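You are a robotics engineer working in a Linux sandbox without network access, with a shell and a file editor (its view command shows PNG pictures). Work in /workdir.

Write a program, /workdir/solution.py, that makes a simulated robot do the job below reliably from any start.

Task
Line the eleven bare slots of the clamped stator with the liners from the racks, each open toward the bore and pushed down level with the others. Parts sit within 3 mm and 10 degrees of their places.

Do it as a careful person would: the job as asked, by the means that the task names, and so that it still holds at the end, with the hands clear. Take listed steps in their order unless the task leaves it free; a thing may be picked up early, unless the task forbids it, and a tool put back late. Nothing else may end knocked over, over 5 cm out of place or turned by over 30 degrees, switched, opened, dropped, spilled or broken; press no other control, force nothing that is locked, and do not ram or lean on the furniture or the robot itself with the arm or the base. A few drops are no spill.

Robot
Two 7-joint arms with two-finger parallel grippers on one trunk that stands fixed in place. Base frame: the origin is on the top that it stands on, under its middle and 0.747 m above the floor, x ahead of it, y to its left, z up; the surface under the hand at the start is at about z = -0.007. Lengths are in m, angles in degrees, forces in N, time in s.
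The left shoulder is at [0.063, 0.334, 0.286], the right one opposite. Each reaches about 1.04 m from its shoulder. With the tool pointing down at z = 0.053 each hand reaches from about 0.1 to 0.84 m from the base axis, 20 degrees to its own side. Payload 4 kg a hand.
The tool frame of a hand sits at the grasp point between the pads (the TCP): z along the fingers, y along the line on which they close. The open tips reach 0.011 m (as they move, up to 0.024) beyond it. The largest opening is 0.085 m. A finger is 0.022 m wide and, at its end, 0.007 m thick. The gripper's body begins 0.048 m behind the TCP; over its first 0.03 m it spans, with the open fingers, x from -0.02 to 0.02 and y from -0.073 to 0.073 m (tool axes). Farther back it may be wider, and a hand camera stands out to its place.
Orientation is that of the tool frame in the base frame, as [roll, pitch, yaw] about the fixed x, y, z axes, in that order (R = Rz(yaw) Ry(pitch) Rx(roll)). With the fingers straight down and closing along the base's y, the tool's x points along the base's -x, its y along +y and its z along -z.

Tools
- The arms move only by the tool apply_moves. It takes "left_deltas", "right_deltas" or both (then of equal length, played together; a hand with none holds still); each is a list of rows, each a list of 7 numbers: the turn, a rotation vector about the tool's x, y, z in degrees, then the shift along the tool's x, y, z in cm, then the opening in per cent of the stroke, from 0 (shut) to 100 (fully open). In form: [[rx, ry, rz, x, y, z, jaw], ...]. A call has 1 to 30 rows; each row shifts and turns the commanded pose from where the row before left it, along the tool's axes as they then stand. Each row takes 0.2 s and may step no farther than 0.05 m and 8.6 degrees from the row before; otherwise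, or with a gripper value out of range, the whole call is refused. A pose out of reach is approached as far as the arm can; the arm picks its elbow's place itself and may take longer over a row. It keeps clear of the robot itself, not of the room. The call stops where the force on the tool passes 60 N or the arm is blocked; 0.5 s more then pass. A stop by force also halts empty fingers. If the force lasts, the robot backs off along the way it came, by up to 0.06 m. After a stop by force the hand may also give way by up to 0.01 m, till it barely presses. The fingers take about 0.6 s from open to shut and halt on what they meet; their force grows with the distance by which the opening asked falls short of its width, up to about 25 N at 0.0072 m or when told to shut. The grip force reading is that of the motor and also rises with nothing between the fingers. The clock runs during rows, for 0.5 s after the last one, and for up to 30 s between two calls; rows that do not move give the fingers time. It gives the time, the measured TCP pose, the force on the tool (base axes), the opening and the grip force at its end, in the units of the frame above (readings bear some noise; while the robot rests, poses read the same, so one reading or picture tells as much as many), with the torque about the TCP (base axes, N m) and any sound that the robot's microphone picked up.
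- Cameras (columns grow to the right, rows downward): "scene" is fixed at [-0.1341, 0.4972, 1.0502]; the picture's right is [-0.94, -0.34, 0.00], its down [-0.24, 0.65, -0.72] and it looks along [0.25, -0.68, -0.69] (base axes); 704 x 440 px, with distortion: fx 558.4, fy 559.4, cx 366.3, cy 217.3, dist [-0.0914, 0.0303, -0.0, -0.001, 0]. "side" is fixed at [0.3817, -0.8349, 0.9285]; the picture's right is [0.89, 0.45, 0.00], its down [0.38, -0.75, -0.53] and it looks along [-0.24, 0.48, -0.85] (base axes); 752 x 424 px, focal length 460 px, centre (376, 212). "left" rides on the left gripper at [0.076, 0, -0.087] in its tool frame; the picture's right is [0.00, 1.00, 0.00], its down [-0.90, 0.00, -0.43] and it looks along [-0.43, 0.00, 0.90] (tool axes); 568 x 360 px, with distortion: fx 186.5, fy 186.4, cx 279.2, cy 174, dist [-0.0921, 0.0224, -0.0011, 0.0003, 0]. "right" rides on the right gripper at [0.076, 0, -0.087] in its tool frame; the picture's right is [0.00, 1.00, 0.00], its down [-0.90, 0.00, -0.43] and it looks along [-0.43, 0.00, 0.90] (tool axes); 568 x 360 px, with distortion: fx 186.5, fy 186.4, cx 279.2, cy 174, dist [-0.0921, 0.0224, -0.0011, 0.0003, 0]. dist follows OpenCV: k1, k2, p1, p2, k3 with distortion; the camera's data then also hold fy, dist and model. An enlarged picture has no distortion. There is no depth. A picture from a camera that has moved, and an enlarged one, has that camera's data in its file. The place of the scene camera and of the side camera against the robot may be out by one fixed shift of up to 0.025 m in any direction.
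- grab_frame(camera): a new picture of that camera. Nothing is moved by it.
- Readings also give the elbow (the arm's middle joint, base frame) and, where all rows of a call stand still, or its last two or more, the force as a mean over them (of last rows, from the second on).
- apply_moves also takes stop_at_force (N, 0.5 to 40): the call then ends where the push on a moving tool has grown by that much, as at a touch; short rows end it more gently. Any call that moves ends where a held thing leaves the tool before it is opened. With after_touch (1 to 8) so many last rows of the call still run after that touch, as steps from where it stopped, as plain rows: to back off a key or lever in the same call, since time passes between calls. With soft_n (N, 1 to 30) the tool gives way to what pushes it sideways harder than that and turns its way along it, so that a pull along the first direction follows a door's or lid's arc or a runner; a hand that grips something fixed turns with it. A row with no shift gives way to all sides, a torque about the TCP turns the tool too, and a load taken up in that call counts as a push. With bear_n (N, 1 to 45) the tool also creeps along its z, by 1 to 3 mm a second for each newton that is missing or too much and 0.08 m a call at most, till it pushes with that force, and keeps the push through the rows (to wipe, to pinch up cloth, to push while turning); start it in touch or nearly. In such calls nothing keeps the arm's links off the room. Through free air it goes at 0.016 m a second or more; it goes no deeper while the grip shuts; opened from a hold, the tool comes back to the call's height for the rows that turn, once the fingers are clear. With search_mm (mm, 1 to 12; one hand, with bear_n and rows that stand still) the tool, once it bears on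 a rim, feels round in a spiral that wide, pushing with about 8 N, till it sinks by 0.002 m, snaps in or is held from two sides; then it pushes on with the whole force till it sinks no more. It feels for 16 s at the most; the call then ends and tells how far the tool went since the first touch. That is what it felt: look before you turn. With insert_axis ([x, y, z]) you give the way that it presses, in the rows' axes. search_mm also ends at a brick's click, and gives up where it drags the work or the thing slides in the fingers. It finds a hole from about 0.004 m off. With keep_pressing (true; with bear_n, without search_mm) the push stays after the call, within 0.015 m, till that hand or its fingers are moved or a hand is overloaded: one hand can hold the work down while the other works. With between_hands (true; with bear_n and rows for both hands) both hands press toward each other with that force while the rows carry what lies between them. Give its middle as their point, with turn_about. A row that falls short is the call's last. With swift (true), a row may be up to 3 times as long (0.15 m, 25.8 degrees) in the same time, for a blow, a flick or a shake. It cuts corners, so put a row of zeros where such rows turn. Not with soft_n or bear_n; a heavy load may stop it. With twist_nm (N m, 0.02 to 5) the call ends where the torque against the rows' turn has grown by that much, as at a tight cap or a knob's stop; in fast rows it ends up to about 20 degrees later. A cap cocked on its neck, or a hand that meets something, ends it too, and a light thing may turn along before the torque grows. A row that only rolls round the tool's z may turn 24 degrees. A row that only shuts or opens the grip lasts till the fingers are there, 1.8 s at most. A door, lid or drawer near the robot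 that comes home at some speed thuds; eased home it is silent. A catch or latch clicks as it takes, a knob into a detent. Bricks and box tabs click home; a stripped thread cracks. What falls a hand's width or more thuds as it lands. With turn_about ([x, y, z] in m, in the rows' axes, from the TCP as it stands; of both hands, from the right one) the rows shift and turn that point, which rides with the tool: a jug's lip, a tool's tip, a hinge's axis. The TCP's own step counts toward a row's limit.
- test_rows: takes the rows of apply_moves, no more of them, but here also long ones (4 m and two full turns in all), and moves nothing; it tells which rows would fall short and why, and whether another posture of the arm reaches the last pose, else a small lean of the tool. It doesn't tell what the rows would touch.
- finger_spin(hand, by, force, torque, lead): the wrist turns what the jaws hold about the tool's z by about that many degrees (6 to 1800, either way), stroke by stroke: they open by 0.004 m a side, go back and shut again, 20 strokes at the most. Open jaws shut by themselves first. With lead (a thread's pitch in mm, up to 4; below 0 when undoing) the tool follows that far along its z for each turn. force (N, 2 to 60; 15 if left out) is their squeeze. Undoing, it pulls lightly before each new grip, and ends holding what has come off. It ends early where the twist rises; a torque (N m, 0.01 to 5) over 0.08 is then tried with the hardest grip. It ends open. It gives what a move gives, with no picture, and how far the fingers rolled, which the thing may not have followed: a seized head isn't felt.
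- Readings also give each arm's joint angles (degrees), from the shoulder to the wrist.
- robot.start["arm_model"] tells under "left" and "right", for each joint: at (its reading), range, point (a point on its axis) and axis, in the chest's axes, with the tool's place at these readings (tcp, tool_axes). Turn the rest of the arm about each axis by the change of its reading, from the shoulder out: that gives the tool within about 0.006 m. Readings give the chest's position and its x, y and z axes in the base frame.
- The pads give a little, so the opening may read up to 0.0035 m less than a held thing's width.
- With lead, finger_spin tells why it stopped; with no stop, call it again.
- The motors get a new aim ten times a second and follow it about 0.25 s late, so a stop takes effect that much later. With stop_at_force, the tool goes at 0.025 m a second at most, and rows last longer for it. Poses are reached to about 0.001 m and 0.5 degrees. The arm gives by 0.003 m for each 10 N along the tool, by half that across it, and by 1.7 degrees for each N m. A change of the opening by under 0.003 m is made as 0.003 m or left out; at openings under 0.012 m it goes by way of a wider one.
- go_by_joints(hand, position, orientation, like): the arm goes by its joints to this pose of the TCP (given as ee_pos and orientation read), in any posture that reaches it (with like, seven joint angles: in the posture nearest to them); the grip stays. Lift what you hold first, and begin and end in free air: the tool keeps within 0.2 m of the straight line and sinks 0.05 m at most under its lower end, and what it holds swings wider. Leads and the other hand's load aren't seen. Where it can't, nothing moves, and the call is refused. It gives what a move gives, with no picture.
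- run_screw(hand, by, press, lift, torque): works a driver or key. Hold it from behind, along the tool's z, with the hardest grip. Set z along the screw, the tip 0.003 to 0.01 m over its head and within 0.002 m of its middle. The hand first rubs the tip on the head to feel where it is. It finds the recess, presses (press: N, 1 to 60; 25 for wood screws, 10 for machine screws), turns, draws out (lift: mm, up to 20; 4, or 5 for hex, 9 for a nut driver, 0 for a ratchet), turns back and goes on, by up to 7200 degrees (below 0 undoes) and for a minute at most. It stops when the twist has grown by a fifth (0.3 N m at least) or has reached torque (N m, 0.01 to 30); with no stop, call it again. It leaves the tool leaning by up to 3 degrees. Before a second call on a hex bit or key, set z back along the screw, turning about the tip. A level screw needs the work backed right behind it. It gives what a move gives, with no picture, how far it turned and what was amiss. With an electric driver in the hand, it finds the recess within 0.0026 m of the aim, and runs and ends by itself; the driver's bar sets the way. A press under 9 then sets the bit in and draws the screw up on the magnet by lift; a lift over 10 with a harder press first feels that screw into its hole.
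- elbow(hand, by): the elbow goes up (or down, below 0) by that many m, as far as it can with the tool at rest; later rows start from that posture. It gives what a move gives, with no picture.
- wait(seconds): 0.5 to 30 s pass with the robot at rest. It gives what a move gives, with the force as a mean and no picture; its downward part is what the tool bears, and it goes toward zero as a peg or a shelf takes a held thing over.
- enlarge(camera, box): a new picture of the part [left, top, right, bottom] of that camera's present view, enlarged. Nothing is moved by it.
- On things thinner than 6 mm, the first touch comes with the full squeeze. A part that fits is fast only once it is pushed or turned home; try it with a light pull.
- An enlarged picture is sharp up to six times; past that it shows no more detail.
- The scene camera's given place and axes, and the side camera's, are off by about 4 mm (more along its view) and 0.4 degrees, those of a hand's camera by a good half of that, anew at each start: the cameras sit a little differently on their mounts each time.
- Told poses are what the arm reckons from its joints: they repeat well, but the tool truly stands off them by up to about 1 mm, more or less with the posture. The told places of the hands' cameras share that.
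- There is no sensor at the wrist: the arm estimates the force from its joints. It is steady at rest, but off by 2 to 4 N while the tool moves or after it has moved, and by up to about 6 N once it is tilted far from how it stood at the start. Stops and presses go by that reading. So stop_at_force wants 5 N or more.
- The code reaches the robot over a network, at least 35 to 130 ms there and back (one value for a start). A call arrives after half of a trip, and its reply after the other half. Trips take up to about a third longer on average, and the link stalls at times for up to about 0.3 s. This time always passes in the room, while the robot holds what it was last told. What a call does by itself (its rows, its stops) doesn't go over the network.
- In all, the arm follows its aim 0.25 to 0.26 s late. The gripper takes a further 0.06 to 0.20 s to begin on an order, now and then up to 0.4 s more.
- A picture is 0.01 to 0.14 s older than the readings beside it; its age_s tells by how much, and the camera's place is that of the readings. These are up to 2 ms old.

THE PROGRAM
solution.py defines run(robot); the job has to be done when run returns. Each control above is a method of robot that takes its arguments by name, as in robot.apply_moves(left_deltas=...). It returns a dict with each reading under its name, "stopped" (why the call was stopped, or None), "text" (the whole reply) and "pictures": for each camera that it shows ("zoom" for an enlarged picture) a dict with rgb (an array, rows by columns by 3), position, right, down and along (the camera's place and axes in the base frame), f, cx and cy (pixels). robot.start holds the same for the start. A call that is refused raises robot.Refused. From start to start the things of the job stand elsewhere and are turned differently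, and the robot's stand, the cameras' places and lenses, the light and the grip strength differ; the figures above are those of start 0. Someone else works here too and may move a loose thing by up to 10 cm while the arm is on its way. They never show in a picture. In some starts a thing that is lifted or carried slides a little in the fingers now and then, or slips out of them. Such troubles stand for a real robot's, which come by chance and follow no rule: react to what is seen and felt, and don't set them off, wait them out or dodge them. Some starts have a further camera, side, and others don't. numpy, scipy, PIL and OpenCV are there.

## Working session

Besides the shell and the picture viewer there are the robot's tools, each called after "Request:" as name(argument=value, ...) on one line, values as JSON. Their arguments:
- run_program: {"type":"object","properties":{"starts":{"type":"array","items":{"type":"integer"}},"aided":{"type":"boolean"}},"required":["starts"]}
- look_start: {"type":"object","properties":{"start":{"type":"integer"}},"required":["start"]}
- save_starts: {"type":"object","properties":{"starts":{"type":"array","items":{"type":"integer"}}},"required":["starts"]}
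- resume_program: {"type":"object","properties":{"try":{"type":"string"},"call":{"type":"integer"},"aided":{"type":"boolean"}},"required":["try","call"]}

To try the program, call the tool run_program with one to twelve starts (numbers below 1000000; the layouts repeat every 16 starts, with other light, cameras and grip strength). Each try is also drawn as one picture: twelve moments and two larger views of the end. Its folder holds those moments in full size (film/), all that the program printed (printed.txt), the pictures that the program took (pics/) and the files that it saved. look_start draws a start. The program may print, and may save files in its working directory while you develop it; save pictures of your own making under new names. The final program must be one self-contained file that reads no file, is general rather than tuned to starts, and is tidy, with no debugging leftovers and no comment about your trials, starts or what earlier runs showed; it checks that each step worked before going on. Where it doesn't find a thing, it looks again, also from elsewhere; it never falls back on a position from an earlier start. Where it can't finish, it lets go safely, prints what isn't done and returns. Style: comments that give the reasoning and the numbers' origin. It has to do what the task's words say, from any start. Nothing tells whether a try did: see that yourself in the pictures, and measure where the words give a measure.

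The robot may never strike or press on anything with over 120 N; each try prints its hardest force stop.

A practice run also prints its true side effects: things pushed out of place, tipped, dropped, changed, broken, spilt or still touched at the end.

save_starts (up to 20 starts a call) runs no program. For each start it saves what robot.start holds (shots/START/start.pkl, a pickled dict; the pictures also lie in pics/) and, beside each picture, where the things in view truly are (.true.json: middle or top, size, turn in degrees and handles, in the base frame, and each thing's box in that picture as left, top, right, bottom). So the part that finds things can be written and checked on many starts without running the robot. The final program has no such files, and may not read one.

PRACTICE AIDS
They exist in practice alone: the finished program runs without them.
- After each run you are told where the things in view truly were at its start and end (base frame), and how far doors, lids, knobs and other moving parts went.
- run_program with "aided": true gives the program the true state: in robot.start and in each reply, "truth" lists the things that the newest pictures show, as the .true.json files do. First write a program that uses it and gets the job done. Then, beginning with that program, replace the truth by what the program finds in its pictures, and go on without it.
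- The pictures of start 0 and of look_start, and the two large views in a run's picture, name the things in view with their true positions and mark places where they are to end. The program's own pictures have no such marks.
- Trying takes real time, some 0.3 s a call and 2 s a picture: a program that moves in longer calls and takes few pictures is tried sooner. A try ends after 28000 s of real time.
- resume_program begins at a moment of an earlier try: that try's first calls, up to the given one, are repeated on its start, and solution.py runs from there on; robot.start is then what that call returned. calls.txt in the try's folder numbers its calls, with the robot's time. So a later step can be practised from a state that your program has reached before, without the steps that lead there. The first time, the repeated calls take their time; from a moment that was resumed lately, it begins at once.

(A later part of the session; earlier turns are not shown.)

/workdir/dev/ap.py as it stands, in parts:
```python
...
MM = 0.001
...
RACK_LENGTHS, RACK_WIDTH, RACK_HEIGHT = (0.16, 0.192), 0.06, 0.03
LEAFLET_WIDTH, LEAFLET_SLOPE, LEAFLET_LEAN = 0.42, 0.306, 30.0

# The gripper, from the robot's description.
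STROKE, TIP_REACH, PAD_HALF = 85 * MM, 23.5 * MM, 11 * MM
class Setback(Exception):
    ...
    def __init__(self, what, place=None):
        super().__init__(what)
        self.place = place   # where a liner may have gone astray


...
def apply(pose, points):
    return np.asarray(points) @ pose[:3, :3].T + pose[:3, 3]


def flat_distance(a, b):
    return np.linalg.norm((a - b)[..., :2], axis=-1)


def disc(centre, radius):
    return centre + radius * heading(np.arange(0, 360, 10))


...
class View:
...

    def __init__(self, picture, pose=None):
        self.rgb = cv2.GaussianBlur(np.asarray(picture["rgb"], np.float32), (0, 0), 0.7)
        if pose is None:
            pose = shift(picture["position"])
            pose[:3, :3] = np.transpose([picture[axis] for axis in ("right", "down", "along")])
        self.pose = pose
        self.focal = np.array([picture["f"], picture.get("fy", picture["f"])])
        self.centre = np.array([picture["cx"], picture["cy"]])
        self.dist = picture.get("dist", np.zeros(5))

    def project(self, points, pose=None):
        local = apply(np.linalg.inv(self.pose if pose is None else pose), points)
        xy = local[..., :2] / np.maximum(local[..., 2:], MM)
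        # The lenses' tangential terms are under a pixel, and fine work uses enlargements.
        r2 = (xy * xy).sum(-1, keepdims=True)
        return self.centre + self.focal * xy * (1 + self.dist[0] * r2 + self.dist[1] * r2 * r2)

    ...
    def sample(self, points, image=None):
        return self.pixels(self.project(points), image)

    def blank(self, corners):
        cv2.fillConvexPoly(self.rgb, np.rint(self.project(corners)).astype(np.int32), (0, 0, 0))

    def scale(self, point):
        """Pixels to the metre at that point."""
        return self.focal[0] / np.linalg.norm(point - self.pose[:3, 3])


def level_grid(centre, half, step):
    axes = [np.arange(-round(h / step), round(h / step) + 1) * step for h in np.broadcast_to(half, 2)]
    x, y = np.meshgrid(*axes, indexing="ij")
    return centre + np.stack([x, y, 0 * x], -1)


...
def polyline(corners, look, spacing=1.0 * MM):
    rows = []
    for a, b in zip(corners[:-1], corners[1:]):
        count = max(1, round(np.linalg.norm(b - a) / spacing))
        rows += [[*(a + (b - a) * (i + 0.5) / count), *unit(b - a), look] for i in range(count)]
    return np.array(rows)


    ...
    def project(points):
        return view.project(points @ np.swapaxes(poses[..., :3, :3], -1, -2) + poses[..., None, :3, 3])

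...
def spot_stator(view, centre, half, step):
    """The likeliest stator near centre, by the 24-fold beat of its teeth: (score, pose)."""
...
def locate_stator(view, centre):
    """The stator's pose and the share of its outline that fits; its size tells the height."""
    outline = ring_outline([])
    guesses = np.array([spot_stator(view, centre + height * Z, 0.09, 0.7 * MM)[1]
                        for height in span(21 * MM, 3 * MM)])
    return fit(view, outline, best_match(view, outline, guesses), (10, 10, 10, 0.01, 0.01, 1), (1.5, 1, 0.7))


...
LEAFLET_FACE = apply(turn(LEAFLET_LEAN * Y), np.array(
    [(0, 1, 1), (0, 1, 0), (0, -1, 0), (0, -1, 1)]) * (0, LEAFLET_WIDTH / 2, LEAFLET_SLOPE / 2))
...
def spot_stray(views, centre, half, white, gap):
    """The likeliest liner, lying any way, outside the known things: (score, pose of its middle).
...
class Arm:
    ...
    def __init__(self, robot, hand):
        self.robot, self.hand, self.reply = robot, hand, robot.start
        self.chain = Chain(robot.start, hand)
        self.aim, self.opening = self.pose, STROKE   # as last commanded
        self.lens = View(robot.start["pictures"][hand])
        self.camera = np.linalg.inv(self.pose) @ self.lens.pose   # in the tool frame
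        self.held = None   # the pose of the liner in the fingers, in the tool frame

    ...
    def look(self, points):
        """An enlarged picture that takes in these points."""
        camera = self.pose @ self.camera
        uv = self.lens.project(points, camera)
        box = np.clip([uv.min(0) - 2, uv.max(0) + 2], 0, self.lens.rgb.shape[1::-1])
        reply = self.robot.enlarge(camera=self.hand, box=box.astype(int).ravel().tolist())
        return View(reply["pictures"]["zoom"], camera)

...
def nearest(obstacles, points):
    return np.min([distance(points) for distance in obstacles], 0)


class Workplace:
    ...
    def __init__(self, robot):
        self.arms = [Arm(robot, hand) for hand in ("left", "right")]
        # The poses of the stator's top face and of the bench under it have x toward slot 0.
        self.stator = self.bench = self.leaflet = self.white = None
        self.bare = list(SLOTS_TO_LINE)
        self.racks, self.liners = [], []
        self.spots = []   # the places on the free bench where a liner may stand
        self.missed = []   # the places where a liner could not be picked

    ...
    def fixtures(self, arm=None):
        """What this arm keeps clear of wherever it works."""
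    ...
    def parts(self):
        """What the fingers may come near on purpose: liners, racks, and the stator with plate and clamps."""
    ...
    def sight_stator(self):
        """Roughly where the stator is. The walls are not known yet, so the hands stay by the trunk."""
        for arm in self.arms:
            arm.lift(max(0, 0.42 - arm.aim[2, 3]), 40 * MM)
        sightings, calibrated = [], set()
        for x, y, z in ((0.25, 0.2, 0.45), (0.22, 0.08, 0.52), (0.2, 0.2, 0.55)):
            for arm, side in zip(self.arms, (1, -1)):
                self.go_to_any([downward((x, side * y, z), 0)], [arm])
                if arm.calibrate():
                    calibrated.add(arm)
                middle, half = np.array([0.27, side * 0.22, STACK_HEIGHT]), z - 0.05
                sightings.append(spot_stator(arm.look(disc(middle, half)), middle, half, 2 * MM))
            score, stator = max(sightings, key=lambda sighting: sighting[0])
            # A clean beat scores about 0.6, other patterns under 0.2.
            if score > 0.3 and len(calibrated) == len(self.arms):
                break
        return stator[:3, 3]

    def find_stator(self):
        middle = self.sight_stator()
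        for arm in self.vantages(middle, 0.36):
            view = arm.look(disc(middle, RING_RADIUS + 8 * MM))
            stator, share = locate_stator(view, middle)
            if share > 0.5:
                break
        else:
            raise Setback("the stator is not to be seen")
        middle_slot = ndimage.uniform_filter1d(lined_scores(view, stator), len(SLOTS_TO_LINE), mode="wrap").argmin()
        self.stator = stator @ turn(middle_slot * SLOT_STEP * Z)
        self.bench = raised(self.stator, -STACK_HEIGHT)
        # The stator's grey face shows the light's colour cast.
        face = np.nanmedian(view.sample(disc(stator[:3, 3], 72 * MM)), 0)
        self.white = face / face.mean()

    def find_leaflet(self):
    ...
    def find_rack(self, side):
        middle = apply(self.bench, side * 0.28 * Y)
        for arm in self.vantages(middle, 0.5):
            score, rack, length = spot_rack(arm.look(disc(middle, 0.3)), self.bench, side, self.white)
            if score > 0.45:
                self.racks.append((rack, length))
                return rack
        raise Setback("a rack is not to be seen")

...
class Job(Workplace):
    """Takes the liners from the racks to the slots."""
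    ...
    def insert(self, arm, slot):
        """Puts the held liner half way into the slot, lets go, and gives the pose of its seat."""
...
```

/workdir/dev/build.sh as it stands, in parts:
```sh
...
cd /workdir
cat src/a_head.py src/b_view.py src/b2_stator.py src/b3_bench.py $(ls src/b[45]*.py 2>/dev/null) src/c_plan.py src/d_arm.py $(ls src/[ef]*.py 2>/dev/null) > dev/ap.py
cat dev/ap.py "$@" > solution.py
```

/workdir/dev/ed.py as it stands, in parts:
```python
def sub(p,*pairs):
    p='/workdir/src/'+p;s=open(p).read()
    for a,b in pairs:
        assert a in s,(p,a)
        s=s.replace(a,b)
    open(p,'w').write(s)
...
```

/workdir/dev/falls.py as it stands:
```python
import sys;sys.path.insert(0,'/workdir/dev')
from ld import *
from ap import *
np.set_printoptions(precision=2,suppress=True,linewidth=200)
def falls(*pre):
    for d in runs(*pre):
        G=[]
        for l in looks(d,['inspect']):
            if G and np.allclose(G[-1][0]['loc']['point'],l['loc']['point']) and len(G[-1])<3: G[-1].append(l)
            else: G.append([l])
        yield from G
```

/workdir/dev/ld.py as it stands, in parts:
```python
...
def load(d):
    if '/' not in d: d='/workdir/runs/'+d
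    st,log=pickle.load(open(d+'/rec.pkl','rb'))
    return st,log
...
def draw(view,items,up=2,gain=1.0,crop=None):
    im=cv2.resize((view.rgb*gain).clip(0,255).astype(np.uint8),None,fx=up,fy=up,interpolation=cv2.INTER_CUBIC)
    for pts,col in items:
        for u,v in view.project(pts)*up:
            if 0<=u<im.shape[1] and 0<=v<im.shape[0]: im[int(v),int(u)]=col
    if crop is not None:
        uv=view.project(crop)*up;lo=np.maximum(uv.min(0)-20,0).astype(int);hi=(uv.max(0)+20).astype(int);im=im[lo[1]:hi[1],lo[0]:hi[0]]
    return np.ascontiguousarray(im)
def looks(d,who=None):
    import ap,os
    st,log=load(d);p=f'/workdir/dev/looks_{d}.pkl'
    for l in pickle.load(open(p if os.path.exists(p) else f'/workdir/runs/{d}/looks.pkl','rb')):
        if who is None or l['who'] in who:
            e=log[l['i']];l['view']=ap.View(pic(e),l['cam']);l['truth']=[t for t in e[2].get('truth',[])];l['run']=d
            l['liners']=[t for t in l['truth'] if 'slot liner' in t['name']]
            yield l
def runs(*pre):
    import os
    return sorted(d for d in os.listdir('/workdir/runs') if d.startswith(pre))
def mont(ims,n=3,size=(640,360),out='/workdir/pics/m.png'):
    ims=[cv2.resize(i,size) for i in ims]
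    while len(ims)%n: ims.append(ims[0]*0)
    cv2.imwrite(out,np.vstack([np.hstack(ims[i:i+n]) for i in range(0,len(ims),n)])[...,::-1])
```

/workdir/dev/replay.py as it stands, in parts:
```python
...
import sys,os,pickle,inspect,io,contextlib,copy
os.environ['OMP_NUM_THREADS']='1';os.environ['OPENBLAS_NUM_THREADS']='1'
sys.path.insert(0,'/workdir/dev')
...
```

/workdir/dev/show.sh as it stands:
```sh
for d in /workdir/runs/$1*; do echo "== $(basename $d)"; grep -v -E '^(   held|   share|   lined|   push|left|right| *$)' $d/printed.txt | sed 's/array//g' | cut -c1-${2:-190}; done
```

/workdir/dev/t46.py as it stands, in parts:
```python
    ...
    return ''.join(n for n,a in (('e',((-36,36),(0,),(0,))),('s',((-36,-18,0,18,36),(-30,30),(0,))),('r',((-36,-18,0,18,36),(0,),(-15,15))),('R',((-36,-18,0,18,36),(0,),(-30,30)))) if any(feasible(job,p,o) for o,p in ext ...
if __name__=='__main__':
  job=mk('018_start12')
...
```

```bash
cd /workdir; dev/show.sh 020 120 | grep -v -E 'slid|stray [0-9]+ [0-9] 0\.[012]|put_down|take_up|thud' | awk '/stray/{if(p)p=$0; else p=$0; n++; next} {if(p)print p" x"n; p="";n=0; print}' | head -150
```

```text
== 020_start41
Setback: practice drop.
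  stray 93 3 0.79 [341.74 108.49  16.81] tilt 90.0 (([ 0.26, -0.49, -0.81]), 90) x2
  took 99 left 0.0168 45.0 [ 0.6  -0.5   0.62]
  put 104 44.0 [-0.14  0.4   0.03]
  stray 122 3 0.92 [450.98 447.4    5.69] tilt 90.0 (([ 0.02, -0.4 , -1.69]), 90) x2
Setback: the fingers missed a fallen liner.
Setback: practice drop.
  stray 244 3 0.81 [202.07 -80.31   9.06] tilt 90.0 (([-0.07, -0.69, -0.06]), 90) x2
  took 295 left 0.0089 15.0 [0.97 0.   0.26]
  put 300 15.0 [-0.1   0.32  0.01]
  stray 318 3 0.98 [352.69 460.4    5.43] tilt 90.0 (([ 0.31, -0.4 , -1.43]), 90) x2
  took 325 left 0.0168 45.0 [-0.7   0.    0.71]
  put 330 45.0 [-0.1   0.36  0.04]
  stray 344 3 0.73 [398.02 382.18   4.68] tilt 90.0 (([-1.02, -0.18,  4.32]), 90) x2
  took 352 left 0.0091 15.0 [-0.97 -0.    0.26]
  put 357 15.0 [-0.1   0.24  0.  ]
  stray 375 3 0.8 [338.37 325.25   7.46] tilt 90.0 (([-0.37,  0.75,  1.54]), 90) x2
  took 382 left 0.0091 45.0 [0.71 0.   0.71]
  put 395 45.0 [-0.18  0.28  0.04]
Setback: practice drop.
  stray 512 3 0.68 [175.64 -50.34  15.39] tilt 80.8 (([ 0.36,  0.34, -0.39]), 100) x2
  took 520 left 0.0091 30.0 [-0.93 -0.    0.36]
  put 530 69.0 [-0.22  0.4   0.04]
All slots are lined.
== 020_start42
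Setback: practice drop.
  stray 87 3 0.88 [ 367.9  -170.32   -0.47] tilt 90.0 (([ 0.1 ,  1.32, -1.53]), 90) x2
Setback: the fingers cannot get round a fallen liner.
Setback: practice drop.
  stray 200 3 0.94 [ 327.03 -252.     -2.53] tilt 90.0 (([-0.03, -0.  ,  0.53]), 90) x2
  took 208 right 0.0167 30.0 [ 0.87 -0.    0.5 ]
  put 213 30.0 [ 0.14 -0.36  0.  ]
  stray 231 3 0.94 [ 375.87 -474.05    1.06] tilt 90.0 (([ 0.13, -0.95, -3.06]), 90) x2
Setback: a liner slipped out of the fingers.
Setback: practice drop.
  stray 352 3 0.92 [353.11  86.93  -0.04] tilt 90.0 (([-0.11,  0.07, -1.96]), 90) x2
  took 359 left 0.0167 45.0 [0.7  0.   0.71]
  put 377 46.0 [0.14 0.4  0.01]
  stray 401 3 0.93 [438.86 283.11  -1.06] tilt 90.0 (([-0.86, -0.11, -0.94]), 90) x2
  took 408 right 0.0173 45.0 [ 0.7  -0.    0.71]
  put 414 45.0 [ 0.1  -0.28  0.05]
  stray 428 3 0.95 [ 374.18 -510.89   -0.22] tilt 90.0 (([-0.18, -0.11, -1.78]), 90) x2
  took 435 right 0.0167 45.0 [ 0.71 -0.    0.71]
  put 440 45.0 [ 0.02 -0.44  0.04]
  stray 479 3 0.93 [ 368.21 -170.35   -1.12] tilt 90.0 (([-0.21,  1.35, -0.88]), 90) x5
Setback: the fingers cannot get round a fallen liner.
  stray 610 3 0.91 [ 368.1  -170.22   -1.36] tilt 90.0 (([-0.1 ,  1.22, -0.64]), 90) x2
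Setback: the fingers cannot get round a fallen liner.
  stray 659 3 0.94 [ 368.11 -170.44   -1.81] tilt 90.0 (([-0.11,  1.44, -0.19]), 90) x3
Setback: the fingers cannot get round a fallen liner.
  stray 711 3 0.83 [ 367.27 -169.     -0.71] tilt 90.0 (([ 0.73, -0.  , -1.29]), 90) x4
Setback: the fingers cannot get round a fallen liner.
  stray 761 3 0.85 [ 367.97 -169.64   -1.7 ] tilt 90.0 (([ 0.03,  0.64, -0.3 ]), 90) x2
Setback: the fingers cannot get round a fallen liner.
Not done: 1 of the slots still without a liner that is level with the others.
== 020_start43
Setback: practice drop.
  stray 90 3 0.43 [254.77  20.76  29.36] tilt 26.9 (([ -0.77,   1.24, -11.36]), 66) x2
Setback: the fingers missed a fallen liner.
Setback: practice drop.
  stray 208 3 0.96 [ 419.09 -205.07   -0.62] tilt 90.0 (([-1.09, -0.93, -1.38]), 90) x2
  took 215 right 0.0168 45.0 [ 0.71 -0.    0.71]
  put 220 45.0 [-0.14 -0.36  0.04]
  stray 276 3 0.44 [254.29  18.44  31.66] tilt 25.3 (([ -0.29,   3.56, -13.66]), 66) x5
Setback: the fingers missed a fallen liner.
Setback: practice drop.
  stray 396 3 0.84 [210.89 -46.42  10.59] tilt 71.2 (([ 1.11, -0.58, -2.59]), 75) x2
  took 403 right 0.0165 30.0 [ 0.98 -0.    0.2 ]
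  put 408 11.0 [-0.18 -0.24  0.01]
  stray 426 3 0.95 [ 325.28 -454.4     0.69] tilt 90.0 (([ 0.72,  0.4 , -2.69]), 90) x2
  took 432 right 0.0168 45.0 [0.71 0.   0.71]
  put 437 45.0 [-0.18 -0.24  0.04]
  stray 489 3 0.45 [251.03  14.41  35.81] tilt 26.6 (([  2.97,   7.59, -17.81]), 66) x2
Setback: the fingers missed a fallen liner.
  stray 644 2 0.41 [-79.56  -3.53  44.66] tilt 31.8 (([ 316.56, -107.47,   -0.66]), 0) x5
Setback: a missing liner is not to be seen.
  stray 747 3 0.31 [ 378.92 -187.05   38.25] tilt 35.5 (([-54.92,  15.05,   5.75]), 0) x5
Setback: a missing liner is not to be seen.
  stray 861 3 0.3 [ 617.55 -149.92   30.2 ] tilt 7.6 (([-291.55,   -7.08,   13.8 ]), 0) x8
Setback: a missing liner is not to be seen.
  stray 952 2 0.4 [-77.95  -6.84  40.27] tilt 31.0 (([ 314.95, -104.16,    3.73]), 0) x6
Setback: a missing liner is not to be seen.
Not done: 1 of the slots still without a liner that is level with the others.
== 020_start45
Setback: practice drop.
  stray 84 3 0.83 [ 391.27 -314.08    6.33] tilt 72.9 (([ 0.73,  0.08, -1.33]), 105) x2
  took 90 right 0.0172 30.0 [0.97 0.   0.22]
  put 96 13.0 [-0.1  -0.32  0.01]
  stray 114 3 0.95 [ 195.21 -708.91   -2.98] tilt 90.0 (([-0.21, -0.09, -2.02]), 90) x2
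  took 121 right 0.0168 45.0 [-0.7  -0.    0.71]
  put 126 45.0 [-0.26 -0.36  0.04]
Setback: practice drop.
  stray 234 3 0.89 [ 389.06 -535.12   -1.78] tilt 90.0 (([-0.06,  0.12, -3.22]), 90) x2
  took 240 right 0.0168 30.0 [0.87 0.   0.5 ]
  put 245 30.0 [-0.14 -0.32  0.01]
  stray 263 3 0.96 [ 152.53 -709.25   -2.6 ] tilt 90.0 (([ 0.47,  0.25, -2.4 ]), 90) x2
  took 270 right 0.0168 45.0 [0.71 0.   0.71]
  put 275 45.0 [-0.14 -0.2   0.04]
Setback: practice drop.
  stray 396 3 0.78 [ 325.43 -549.34   -4.  ] tilt 81.4 (([-0.43,  0.34,  4.  ]), 90) x2
  took 404 right 0.0092 15.0 [-0.92 -0.    0.4 ]
  put 409 66.0 [-0.22 -0.24  0.04]
All slots are lined.
== 020_start46
   !! 0 1.5 move<lift<sight_stator<find_stator None [0.1, -0.5, -0.1] 0.0852 [ -1.4   0.3 -22.7] 
Setback: practice drop.
  stray 88 3 0.9 [ 384.1  -290.13    1.45] tilt 90.0 (([ 0.9 ,  1.13, -1.45]), 90) x2
Setback: the fingers cannot get round a fallen liner.
Setback: practice drop.
  stray 196 3 0.92 [ 384.51 -289.5     1.35] tilt 90.0 (([ 0.49,  0.5 , -1.35]), 90) x2
  took 203 left 0.0744 0.0 [-0.   -1.    0.01]
  put 209 0.0 [-0.1  0.2  0. ]
  stray 229 3 0.94 [ 180.06 -161.9     0.95] tilt 90.0 (([-0.06, -0.1 , -0.95]), 90) x2
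Setback: the fingers missed a fallen liner.
Setback: practice drop.
  stray 348 3 0.52 [ 344.62 -244.55   -0.63] tilt 90.0 (([0.38, 0.55, 5.63]), 90) x2
  took 356 left 0.0089 15.0 [0.97 0.   0.26]
  put 361 15.0 [0.14 0.4  0.  ]
  stray 379 3 0.51 [431.91  20.64   5.63] tilt 90.0 (([ 1.09,  0.36, -0.63]), 90) x2
  took 389 right 0.0092 45.0 [-0.71  0.    0.7 ]
  put 396 45.0 [-0.22 -0.4   0.04]
  stray 422 3 0.9 [ 312.82 -488.08   10.02] tilt 73.6 (([ 0.18,  0.08, -0.02]), 107) x3
  took 428 right 0.0163 45.0 [-0.88 -0.    0.48]
  put 442 61.0 [-0.1  -0.36  0.04]
  stray 491 3 0.86 [ 100.98 -216.54    3.56] tilt 90.0 (([ 0.02,  0.54, -3.56]), 90) x4
  took 498 left 0.0163 45.0 [0.7  0.01 0.71]
  put 504 45.0 [0.14 0.4  0.04]
All slots are lined.
== 020_start47
Setback: practice drop.
  stray 98 3 0.76 [320.4  -36.33  11.24] tilt 90.0 (([-0.4 ,  0.33, -1.24]), 90) x2
  took 106 left 0.0173 30.0 [0.87 0.   0.5 ]
  put 112 60.0 [0.1  0.44 0.04]
Setback: practice drop.
  stray 227 3 0.74 [ 368.03 -252.6     3.72] tilt 90.0 (([ 0.97, -0.4 , -0.72]), 90) x2
  took 235 left 0.0084 15.0 [0.97 0.   0.26]
  put 240 15.0 [0.06 0.24 0.01]
  stray 270 3 0.35 [286.14 132.84   5.22] tilt 90.0 (([ 0.86,  0.16, -2.22]), 90) x3
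Setback: a missing liner is not to be seen.
Setback: practice drop.
  stray 444 3 0.94 [291.12  49.24  -1.25] tilt 90.0 (([-0.12, -0.24, -0.75]), 90) x2
  took 451 right 0.0167 45.0 [ 0.71 -0.    0.71]
  put 457 45.0 [ 0.06 -0.4   0.04]
  stray 519 3 0.34 [286.08 132.82   5.66] tilt 90.0 (([ 0.92,  0.18, -2.66]), 90) x2
Setback: a missing liner is not to be seen.
  stray 681 3 0.31 [286.84 131.9    2.92] tilt 74.1 (([0.16, 1.1 , 0.08]), 90) x1
Setback: a missing liner is not to be seen.
  stray 774 3 0.34 [287.99 133.15  -4.66] tilt 90.0 (([-0.99, -0.15,  7.66]), 90) x2
Setback: a missing liner is not to be seen.
```

```bash
cd /workdir/dev && cat > t45.py <<'E'
from falls import *
ims=[]
for d,i1 in (('020_start42',87),('020_start43',90),('020_start47',270)):
    L=[l for l in looks(d,['find_stray']) if l['i']<=i1][-3:]
    for l in L: ims.append(draw(l['view'],[],up=1,gain=1.5))
    j=L[0]['job']; print(apply(np.linalg.inv(j['bench']),[L[0]['loc']['place'],j['leaflet'][:3,3]]))
mont(ims,3,(568,360))
E
python t45.py
```

```text
[[ 0.11 -0.06 -0.  ]
 [ 0.12  0.06  0.  ]]
[[ 0.12  0.13  0.  ]
 [ 0.18 -0.05  0.  ]]
[[ 0.06  0.24 -0.  ]
 [ 0.15  0.02  0.  ]]
```

View /workdir/pics/m.png

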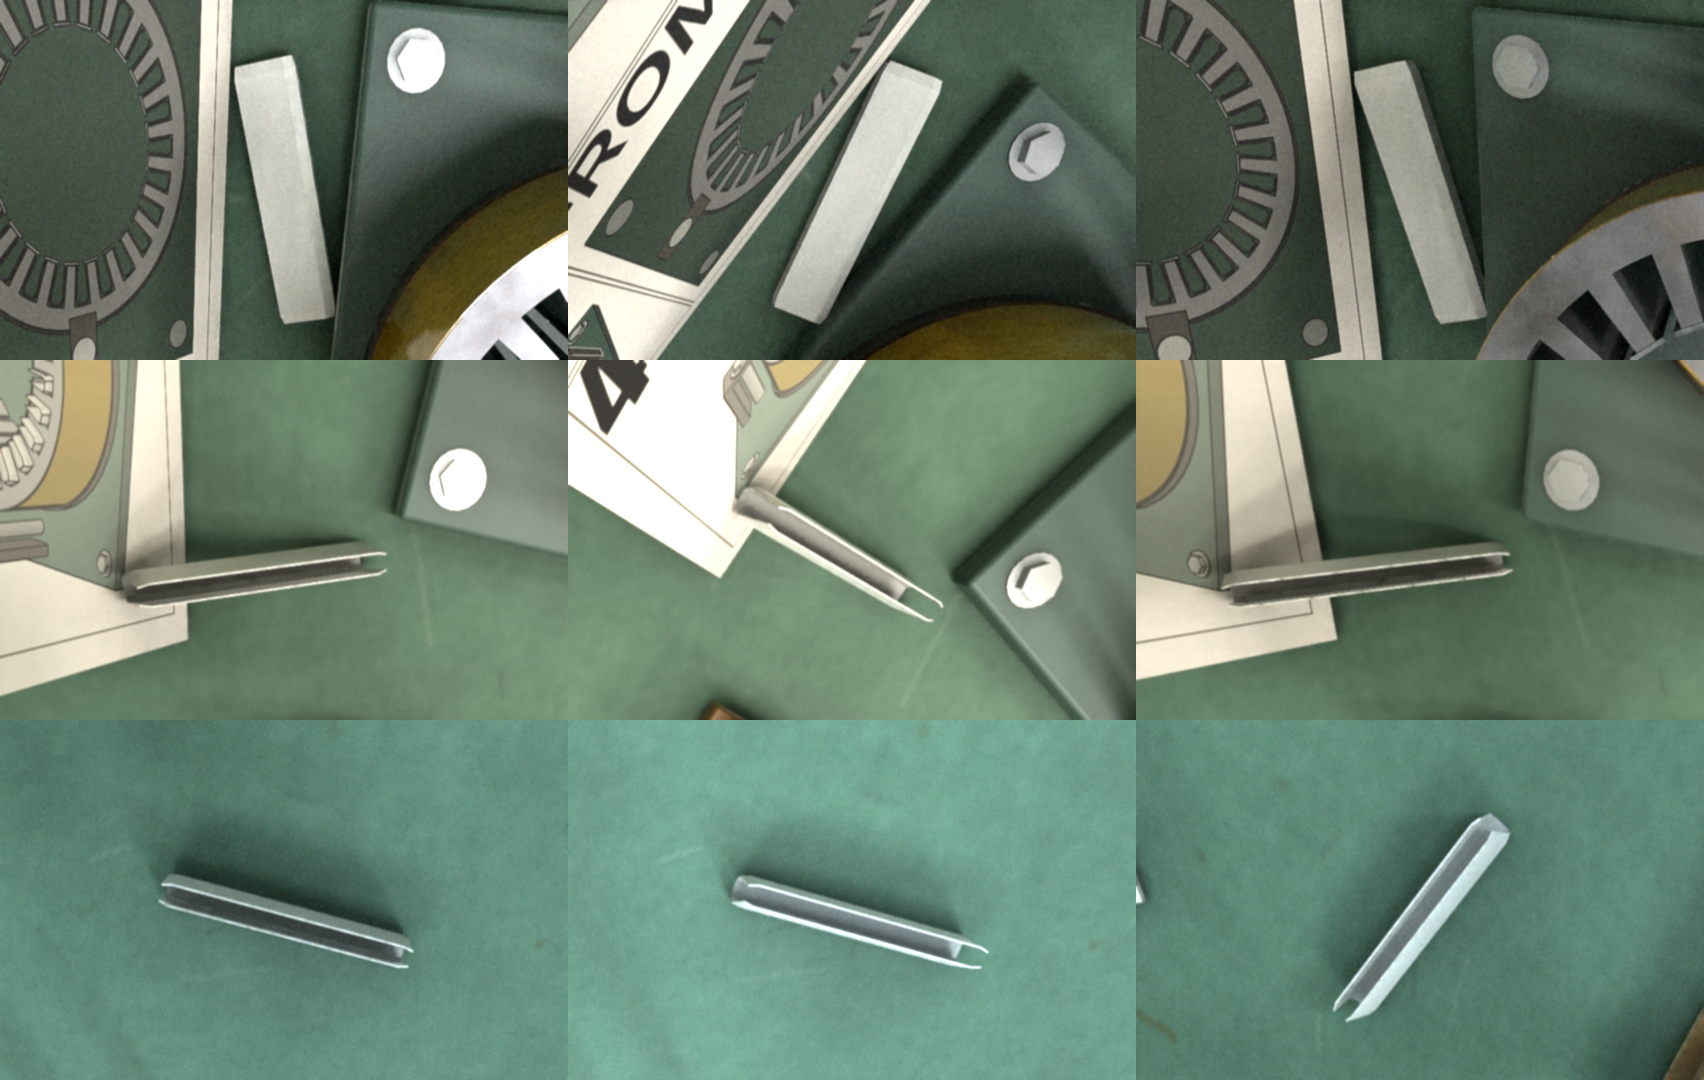

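```bash
cd /workdir/dev && cat > t52.py <<'E'
from falls import *
def benchcol(v):
    p=v.rgb[::4,::4].reshape(-1,3); p=p[(p[:,1]>40)&(p[:,1]<240)]; c=p[:,[0,2]]/p[:,1:2]; c=c[c[:,0]<.85]
    return np.median(c,0)
for d in runs('019','020'):
    out=[];W={}
    for l in looks(d,['sight_stator','find_stator','calibrate']):
        v=l['view']
        if l['who']=='find_stator':
            s,_=locate_stator(v,l['loc']['middle']); f=np.nanmedian(v.sample(disc(s[:3,3],.072)),0); w=f[[0,2]]/f[1]; h=l['hand']
        elif l['who']=='calibrate':
            f=np.nanmedian(v.sample(apply(l['tool'],MM*np.array([(11,s*46.5,z) for s in(-1,1) for z in range(-24,4)]))),0); W['p'+l['hand']]=f[[0,2]]/f[1]
        else: W[l['hand']]=benchcol(v)
    print(d[-2:],h[0],'white',w,'bench/white',W[h]/w,'pad/white',W['p'+h]/w,'L/R',W['left']/W['right'],W['pleft']/W['pright'])
E
timeout 550 python t52.py
```

```text
32 r white [0.98 0.97] bench/white [0.77 0.83] pad/white [0.97 0.92] L/R [1.01 0.98] [1.02 1.  ]
33 r white [1.01 0.98] bench/white [0.76 0.83] pad/white [0.99 0.94] L/R [1.01 1.04] [1.   1.02]
34 r white [0.94 1.08] bench/white [0.77 0.83] pad/white [0.98 0.93] L/R [1.02 0.98] [1.01 0.98]
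35 r white [0.97 1.02] bench/white [0.78 0.82] pad/white [1.   0.91] L/R [1.02 1.01] [1.02 1.01]
36 r white [1.01 0.98] bench/white [0.76 0.84] pad/white [0.97 0.95] L/R [0.98 1.01] [0.97 1.  ]
37 r white [0.99 0.95] bench/white [0.75 0.82] pad/white [0.9  1.03] L/R [1.03 1.01] [1.1  0.91]
38 r white [1.   0.99] bench/white [0.77 0.83] pad/white [0.96 0.92] L/R [1.06 0.99] [1.11 1.01]
39 l white [0.98 1.02] bench/white [0.77 0.82] pad/white [0.99 0.91] L/R [0.99 1.01] [1. 1.]
41 l white [0.95 1.01] bench/white [0.78 0.85] pad/white [0.97 0.93] L/R [0.98 1.  ] [1.01 1.  ]
42 r white [0.98 1.02] bench/white [0.76 0.81] pad/white [0.98 0.91] L/R [1.03 0.99] [1.03 0.98]
43 r white [1.02 0.97] bench/white [0.77 0.83] pad/white [0.99 0.92] L/R [1.01 0.99] [0.99 0.99]
45 r white [0.95 1.02] bench/white [0.76 0.83] pad/white [0.97 0.93] L/R [1.08 0.96] [1.1  0.96]
46 r white [1.07 0.92] bench/white [0.77 0.82] pad/white [0.98 0.91] L/R [0.96 1.03] [0.98 1.05]
47 r white [0.97 1.03] bench/white [0.77 0.82] pad/white [0.97 0.91] L/R [0.93 1.04] [0.94 1.05]
```

```bash
cd /workdir && cat > /tmp/e7.py <<'E'
import sys,re; sys.path.insert(0,'/workdir/dev')
from ed import *
sub('b_view.py',('''    def __init__(self, picture, pose=None):
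        self.rgb = cv2.GaussianBlur(np.asarray(picture["rgb"], np.float32), (0, 0), 0.7)
''','''    def __init__(self, picture, pose=None, cast=1):
        self.rgb = cv2.GaussianBlur(np.divide(picture["rgb"], cast, dtype=np.float32), (0, 0), 0.7)
'''),('''def level_grid(''','''def colour_cast(view):
    """How white would look in this wide view, going by the green bench that fills most of it."""
    tints = ((view.rgb + 1) / (view.rgb[..., 1:2] + 1)).reshape(-1, 3)
    return np.median([BENCH_TINT, *tints[tints[:, 0] < 0.88][::50]], 0) / BENCH_TINT


def level_grid('''))
sub('a_head.py',('''0.306, 30.0
''','''0.306, 30.0
BENCH_TINT = np.array([0.77, 1, 0.825])   # red, green and blue, against the stator's grey face
'''))
sub('d_arm.py',('["zoom"], camera)','["zoom"], camera, self.cast)'),('''        self.held = None   # the pose''','''        self.cast = np.ones(3)
        self.held = None   # the pose'''))
sub('e_job.py',('self.leaflet = self.white = None','self.leaflet = None'),(', self.white',''),
('''        # The stator's grey face shows the light's colour cast.
        face = np.nanmedian(view.sample(disc(stator[:3, 3], 72 * MM)), 0)
        self.white = face / face.mean()
''',''),
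('''                sightings.append(spot_stator(arm.look(disc(middle, half)), middle, half, 2 * MM))
''','''                view = arm.look(disc(middle, half))
                arm.cast *= colour_cast(view)
                sightings.append(spot_stator(view, middle, half, 2 * MM))
'''))
sub('b3_bench.py',(', white',''),(' / white',''))
sub('b5_stray.py',(', white',''),(' / white',''))
E
python /tmp/e7.py && dev/build.sh dev/tr.py dev/rec.py; grep -n white dev/ap.py; cd dev; cat > t53.py <<'E'
from falls import *
S=[]
for d in runs('015','018','019','020'):
    W={};G=[]
    for l in looks(d,['sight_stator','find_stray']):
        v=l['view']
        if l['who']=='sight_stator': W[l['hand']]=colour_cast(v); continue
        v.rgb=(v.rgb/W[l['hand']]).astype(np.float16)
        key=(tuple(l['loc']['place']),l['loc']['half'])
        if G and G[-1]['key']==key and len(G[-1]['views'])<3: g=G[-1]
        else: g=dict(key=key,views=[],job=l['job'],run=d,T={}); G.append(g)
        g['views'].append(v); g['i']=l['i']
        for t in l['liners']: g['T'][tuple(t['centre'])]=t
    seen=set()
    for g in G:
        j=g['job']; place,half=np.array(g['key'][0]),g['key'][1]
        g['T']=[t for t in g['T'].values() if np.abs((t['centre']-place)[:2]).max()<half+.03 and not(flat_distance(np.array(t['centre']),j['stator'][:3,3])<.062 and t['tilt']%180<3) and not(flat_distance(np.array(t['centre']),j['stator'][:3,3])<.062 and t['tilt']>177) and not any(flat_distance(np.array(t['centre']),L[:3,3])<.008 for L in j['liners'])]
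        k=(tuple((place/.02).round()),half,tuple(tuple(t['centre']) for t in g['T']))
        if len(g['views'])>1 and k not in seen:
            seen.add(k); pickle.dump(g,open(f"/tmp/sc/{d}_{g['i']:04d}.pkl",'wb')); S.append(bool(g['T']))
    print(d,W,len(S),sum(S),flush=True)
E
mkdir -p /tmp/sc; timeout 570 python t53.py; du -sh /tmp/sc; df -h /tmp | tail -1
```

```text
178:    """How white would look in this wide view, going by the green bench that fills most of it."""
221:    # By its weakest colour a white line stands out from green and from wood alike.
359:    # Glare on the face hides a white rim but not a black mouth, so both count.
514:    """1 for a liner's white, lit or in shade; 0 for green, wood and black."""
1113:                    view.blank(apply(self.leaflet, LEAFLET_FACE))   # its white margin looks like a liner
015_start17 {'left': array([0.98, 1.  , 0.96]), 'right': array([1.01, 1.  , 0.96])} 31 19
015_start8 {'left': array([0.99, 1.  , 1.06]), 'right': array([0.94, 1.  , 1.  ])} 69 43
018_start12 {'left': array([0.96, 1.  , 0.98]), 'right': array([0.95, 1.  , 1.  ])} 87 53
018_start17 {'left': array([0.98, 1.  , 0.96]), 'right': array([1.01, 1.  , 0.96])} 105 71
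018_start3 {'left': array([0.93, 1.  , 1.07]), 'right': array([0.93, 1.  , 1.06])} 126 87
018_start8 {'left': array([0.99, 1.  , 1.06]), 'right': array([0.94, 1.  , 1.  ])} 132 93
019_start32 {'left': array([0.99, 1.  , 0.97]), 'right': array([0.98, 1.  , 0.98])} 132 93
019_start33 {'left': array([1.02, 1.  , 1.02]), 'right': array([1.01, 1.  , 0.98])} 132 93
019_start34 {'left': array([0.96, 1.  , 1.06]), 'right': array([0.94, 1.  , 1.08])} 134 95
019_start35 {'left': array([1.  , 1.  , 1.03]), 'right': array([0.98, 1.  , 1.02])} 134 95
019_start36 {'left': array([0.98, 1.  , 1.01]), 'right': array([1.01, 1.  , 1.  ])} 138 99
019_start37 {'left': array([1.  , 1.  , 0.96]), 'right': array([0.97, 1.  , 0.95])} 138 99
019_start38 {'left': array([1.07, 1.  , 0.99]), 'right': array([1.02, 1.  , 1.01])} 142 103
019_start39 {'left': array([0.98, 1.  , 1.02]), 'right': array([1.02, 1.  , 1.03])} 142 103
020_start41 {'left': array([0.97, 1.  , 1.04]), 'right': array([1.  , 1.  , 1.05])} 156 117
020_start42 {'left': array([1.01, 1.  , 1.  ]), 'right': array([0.99, 1.  , 1.01])} 175 131
020_start43 {'left': array([1.03, 1.  , 0.97]), 'right': array([1.02, 1.  , 0.98])} 197 143
020_start45 {'left': array([1.02, 1.  , 0.99]), 'right': array([0.94, 1.  , 1.03])} 207 153
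020_start46 {'left': array([1.02, 1.  , 0.95]), 'right': array([1.06, 1.  , 0.92])} 225 165
020_start47 {'left': array([0.91, 1.  , 1.07]), 'right': array([0.98, 1.  , 1.03])} 242 175
824M	/tmp/sc
/dev/vda        252G  5.5G   76G   7% /
```

```bash
cd /workdir/dev && cat > ev.py <<'E'
import os; os.environ['OMP_NUM_THREADS']=os.environ['OPENBLAS_NUM_THREADS']='1'
from falls import *
import ap,types,time
from multiprocessing import Pool
cv2.setNumThreads(0)
ST=pickle.load(open('/workdir/shots/0/start.pkl','rb')); JOB=Job(types.SimpleNamespace(start=ST))
def scene(f,blank=True):
    g=pickle.load(open('/tmp/sc/'+f,'rb')); vars(JOB).update(g['job'])
    for v in g['views']:
        v.rgb=v.rgb.astype(np.float32)
        if blank: v.blank(apply(JOB.leaflet,LEAFLET_FACE))
    known=JOB.fixtures()+JOB.parts(); g['gap']=lambda p:nearest(known,p); return g
def one(f):
    g=scene(f); s,P=ap.spot_stray(g['views'],np.array(g['key'][0]),g['key'][1],g['gap'])
    e=a=np.nan
    if g['T'] and P is not None:
        t=min(g['T'],key=lambda t:np.linalg.norm(t['centre']-P[:3,3])); e=np.linalg.norm(t['centre']-P[:3,3])*1e3
        a=np.degrees(np.arccos(abs(P[2,2])))-min(t['tilt'],180-t['tilt'])
    return dict(f=f,s=s,P=P,e=e,a=a,half=g['key'][1],pos=bool(g['T']),up=bool(g['T']) and all(min(t['tilt'],180-t['tilt'])<10 for t in g['T']))
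def report(R):
    for close in (0,1):
        r=[x for x in R if (x['half']<.1)==close]; hit=[x for x in r if x['e']<9 and abs(x['a'])<15]; miss=[x for x in r if not(x['e']<9 and abs(x['a'])<15)]
        f=lambda X:' '.join(f"{x['f'][1:3]}/{x['f'][9:-4]}:{x['s']:.2f}" for x in X)
        print('close' if close else 'wide',len(r),'hits',len(hit),'err',np.percentile([x['e'] for x in hit],[50,90]),np.percentile([abs(x['a']) for x in hit],[50,90]))
        print(' low hits',f(sorted([x for x in hit if not x['up']],key=lambda x:x['s'])[:6])); print(' low upright',f(sorted([x for x in hit if x['up']],key=lambda x:x['s'])[:4]))
        print(' missed',f([x for x in miss if x['pos']])); print(' false',f(sorted([x for x in miss if not x['pos']],key=lambda x:-x['s'])[:6]))
def evaluate(F,name):
    t=time.time(); R=Pool(2).map(one,F,1); pickle.dump(R,open(f'/tmp/ev_{name}.pkl','wb')); report(R); print(time.time()-t); return R
ALL=sorted(os.listdir('/tmp/sc'))
if __name__=='__main__': evaluate(ALL,sys.argv[1])
E
ls ../shots | head -3; timeout 575 python ev.py base
```

```text
0
1
10
wide 145 hits 85 err [2.32 3.84] [0.   2.95]
 low hits 20/43_0596:0.32 18/12_0204:0.36 20/41_0506:0.39 20/41_0237:0.40 15/17_0548:0.45 18/17_0117:0.46
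 low upright 15/17_0374:0.26 15/17_0386:0.30 15/8_0583:0.38 15/8_0304:0.39
 missed 15/8_0329:0.34 15/8_0605:0.43 15/8_0626:0.32 15/8_0642:0.25 18/12_0780:0.27 20/43_0084:0.38 20/43_0270:0.40
 false 15/17_0145:0.45 15/8_0379:0.44 15/8_0630:0.43 15/8_0350:0.36 18/12_0793:0.35 15/8_0339:0.34
close 97 hits 80 err [1.8  4.01] [0.   5.59]
 low hits 18/12_0210:0.34 18/12_0222:0.45 18/12_0682:0.46 15/8_0700:0.51 20/41_0512:0.52 18/17_0123:0.53
 low upright 15/17_0380:0.28 15/8_0310:0.36 15/8_0589:0.43 15/8_0207:0.45
 missed 20/43_0090:0.42 20/43_0489:0.43 20/43_0695:0.38
 false 20/43_0644:0.49 15/8_0385:0.45 15/17_0149:0.43 20/42_0699:0.41 18/12_0797:0.39 15/8_0620:0.38
336.83516335487366
```

```bash
cd /workdir/dev && cat > shw.py <<'E'
from ev import *
R={x['f']:x for x in pickle.load(open(f'/tmp/ev_{sys.argv[1]}.pkl','rb'))}
ims=[]
for n in sys.argv[2:]:
    f='0'+n.replace('/','_start')+'.pkl'; g=scene(f,False); P=R[f]['P']
    box=np.vstack([polyline(MM*np.array([(x,y,-38),(x,y,38)]),0,1.5*MM)[:,:3] for x in(-9,9) for y in(-2.7,2.7)])
    for v in (g['views']*2)[:3]:
        c=P[:3,3]; u=v.project(c); h=.06*v.scale(c); im=draw(v,[(apply(P,box),(255,0,0))],up=1,gain=1.4)
        ims.append(cv2.getRectSubPix(im,(int(2*h),)*2,tuple(u)))
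mont(ims,6,(280,280))
E
python shw.py base 20/43_0644 15/8_0385 15/17_0149 20/42_0699 18/12_0797 15/8_0620 15/17_0380 15/8_0310
```

```text
(no output)
```

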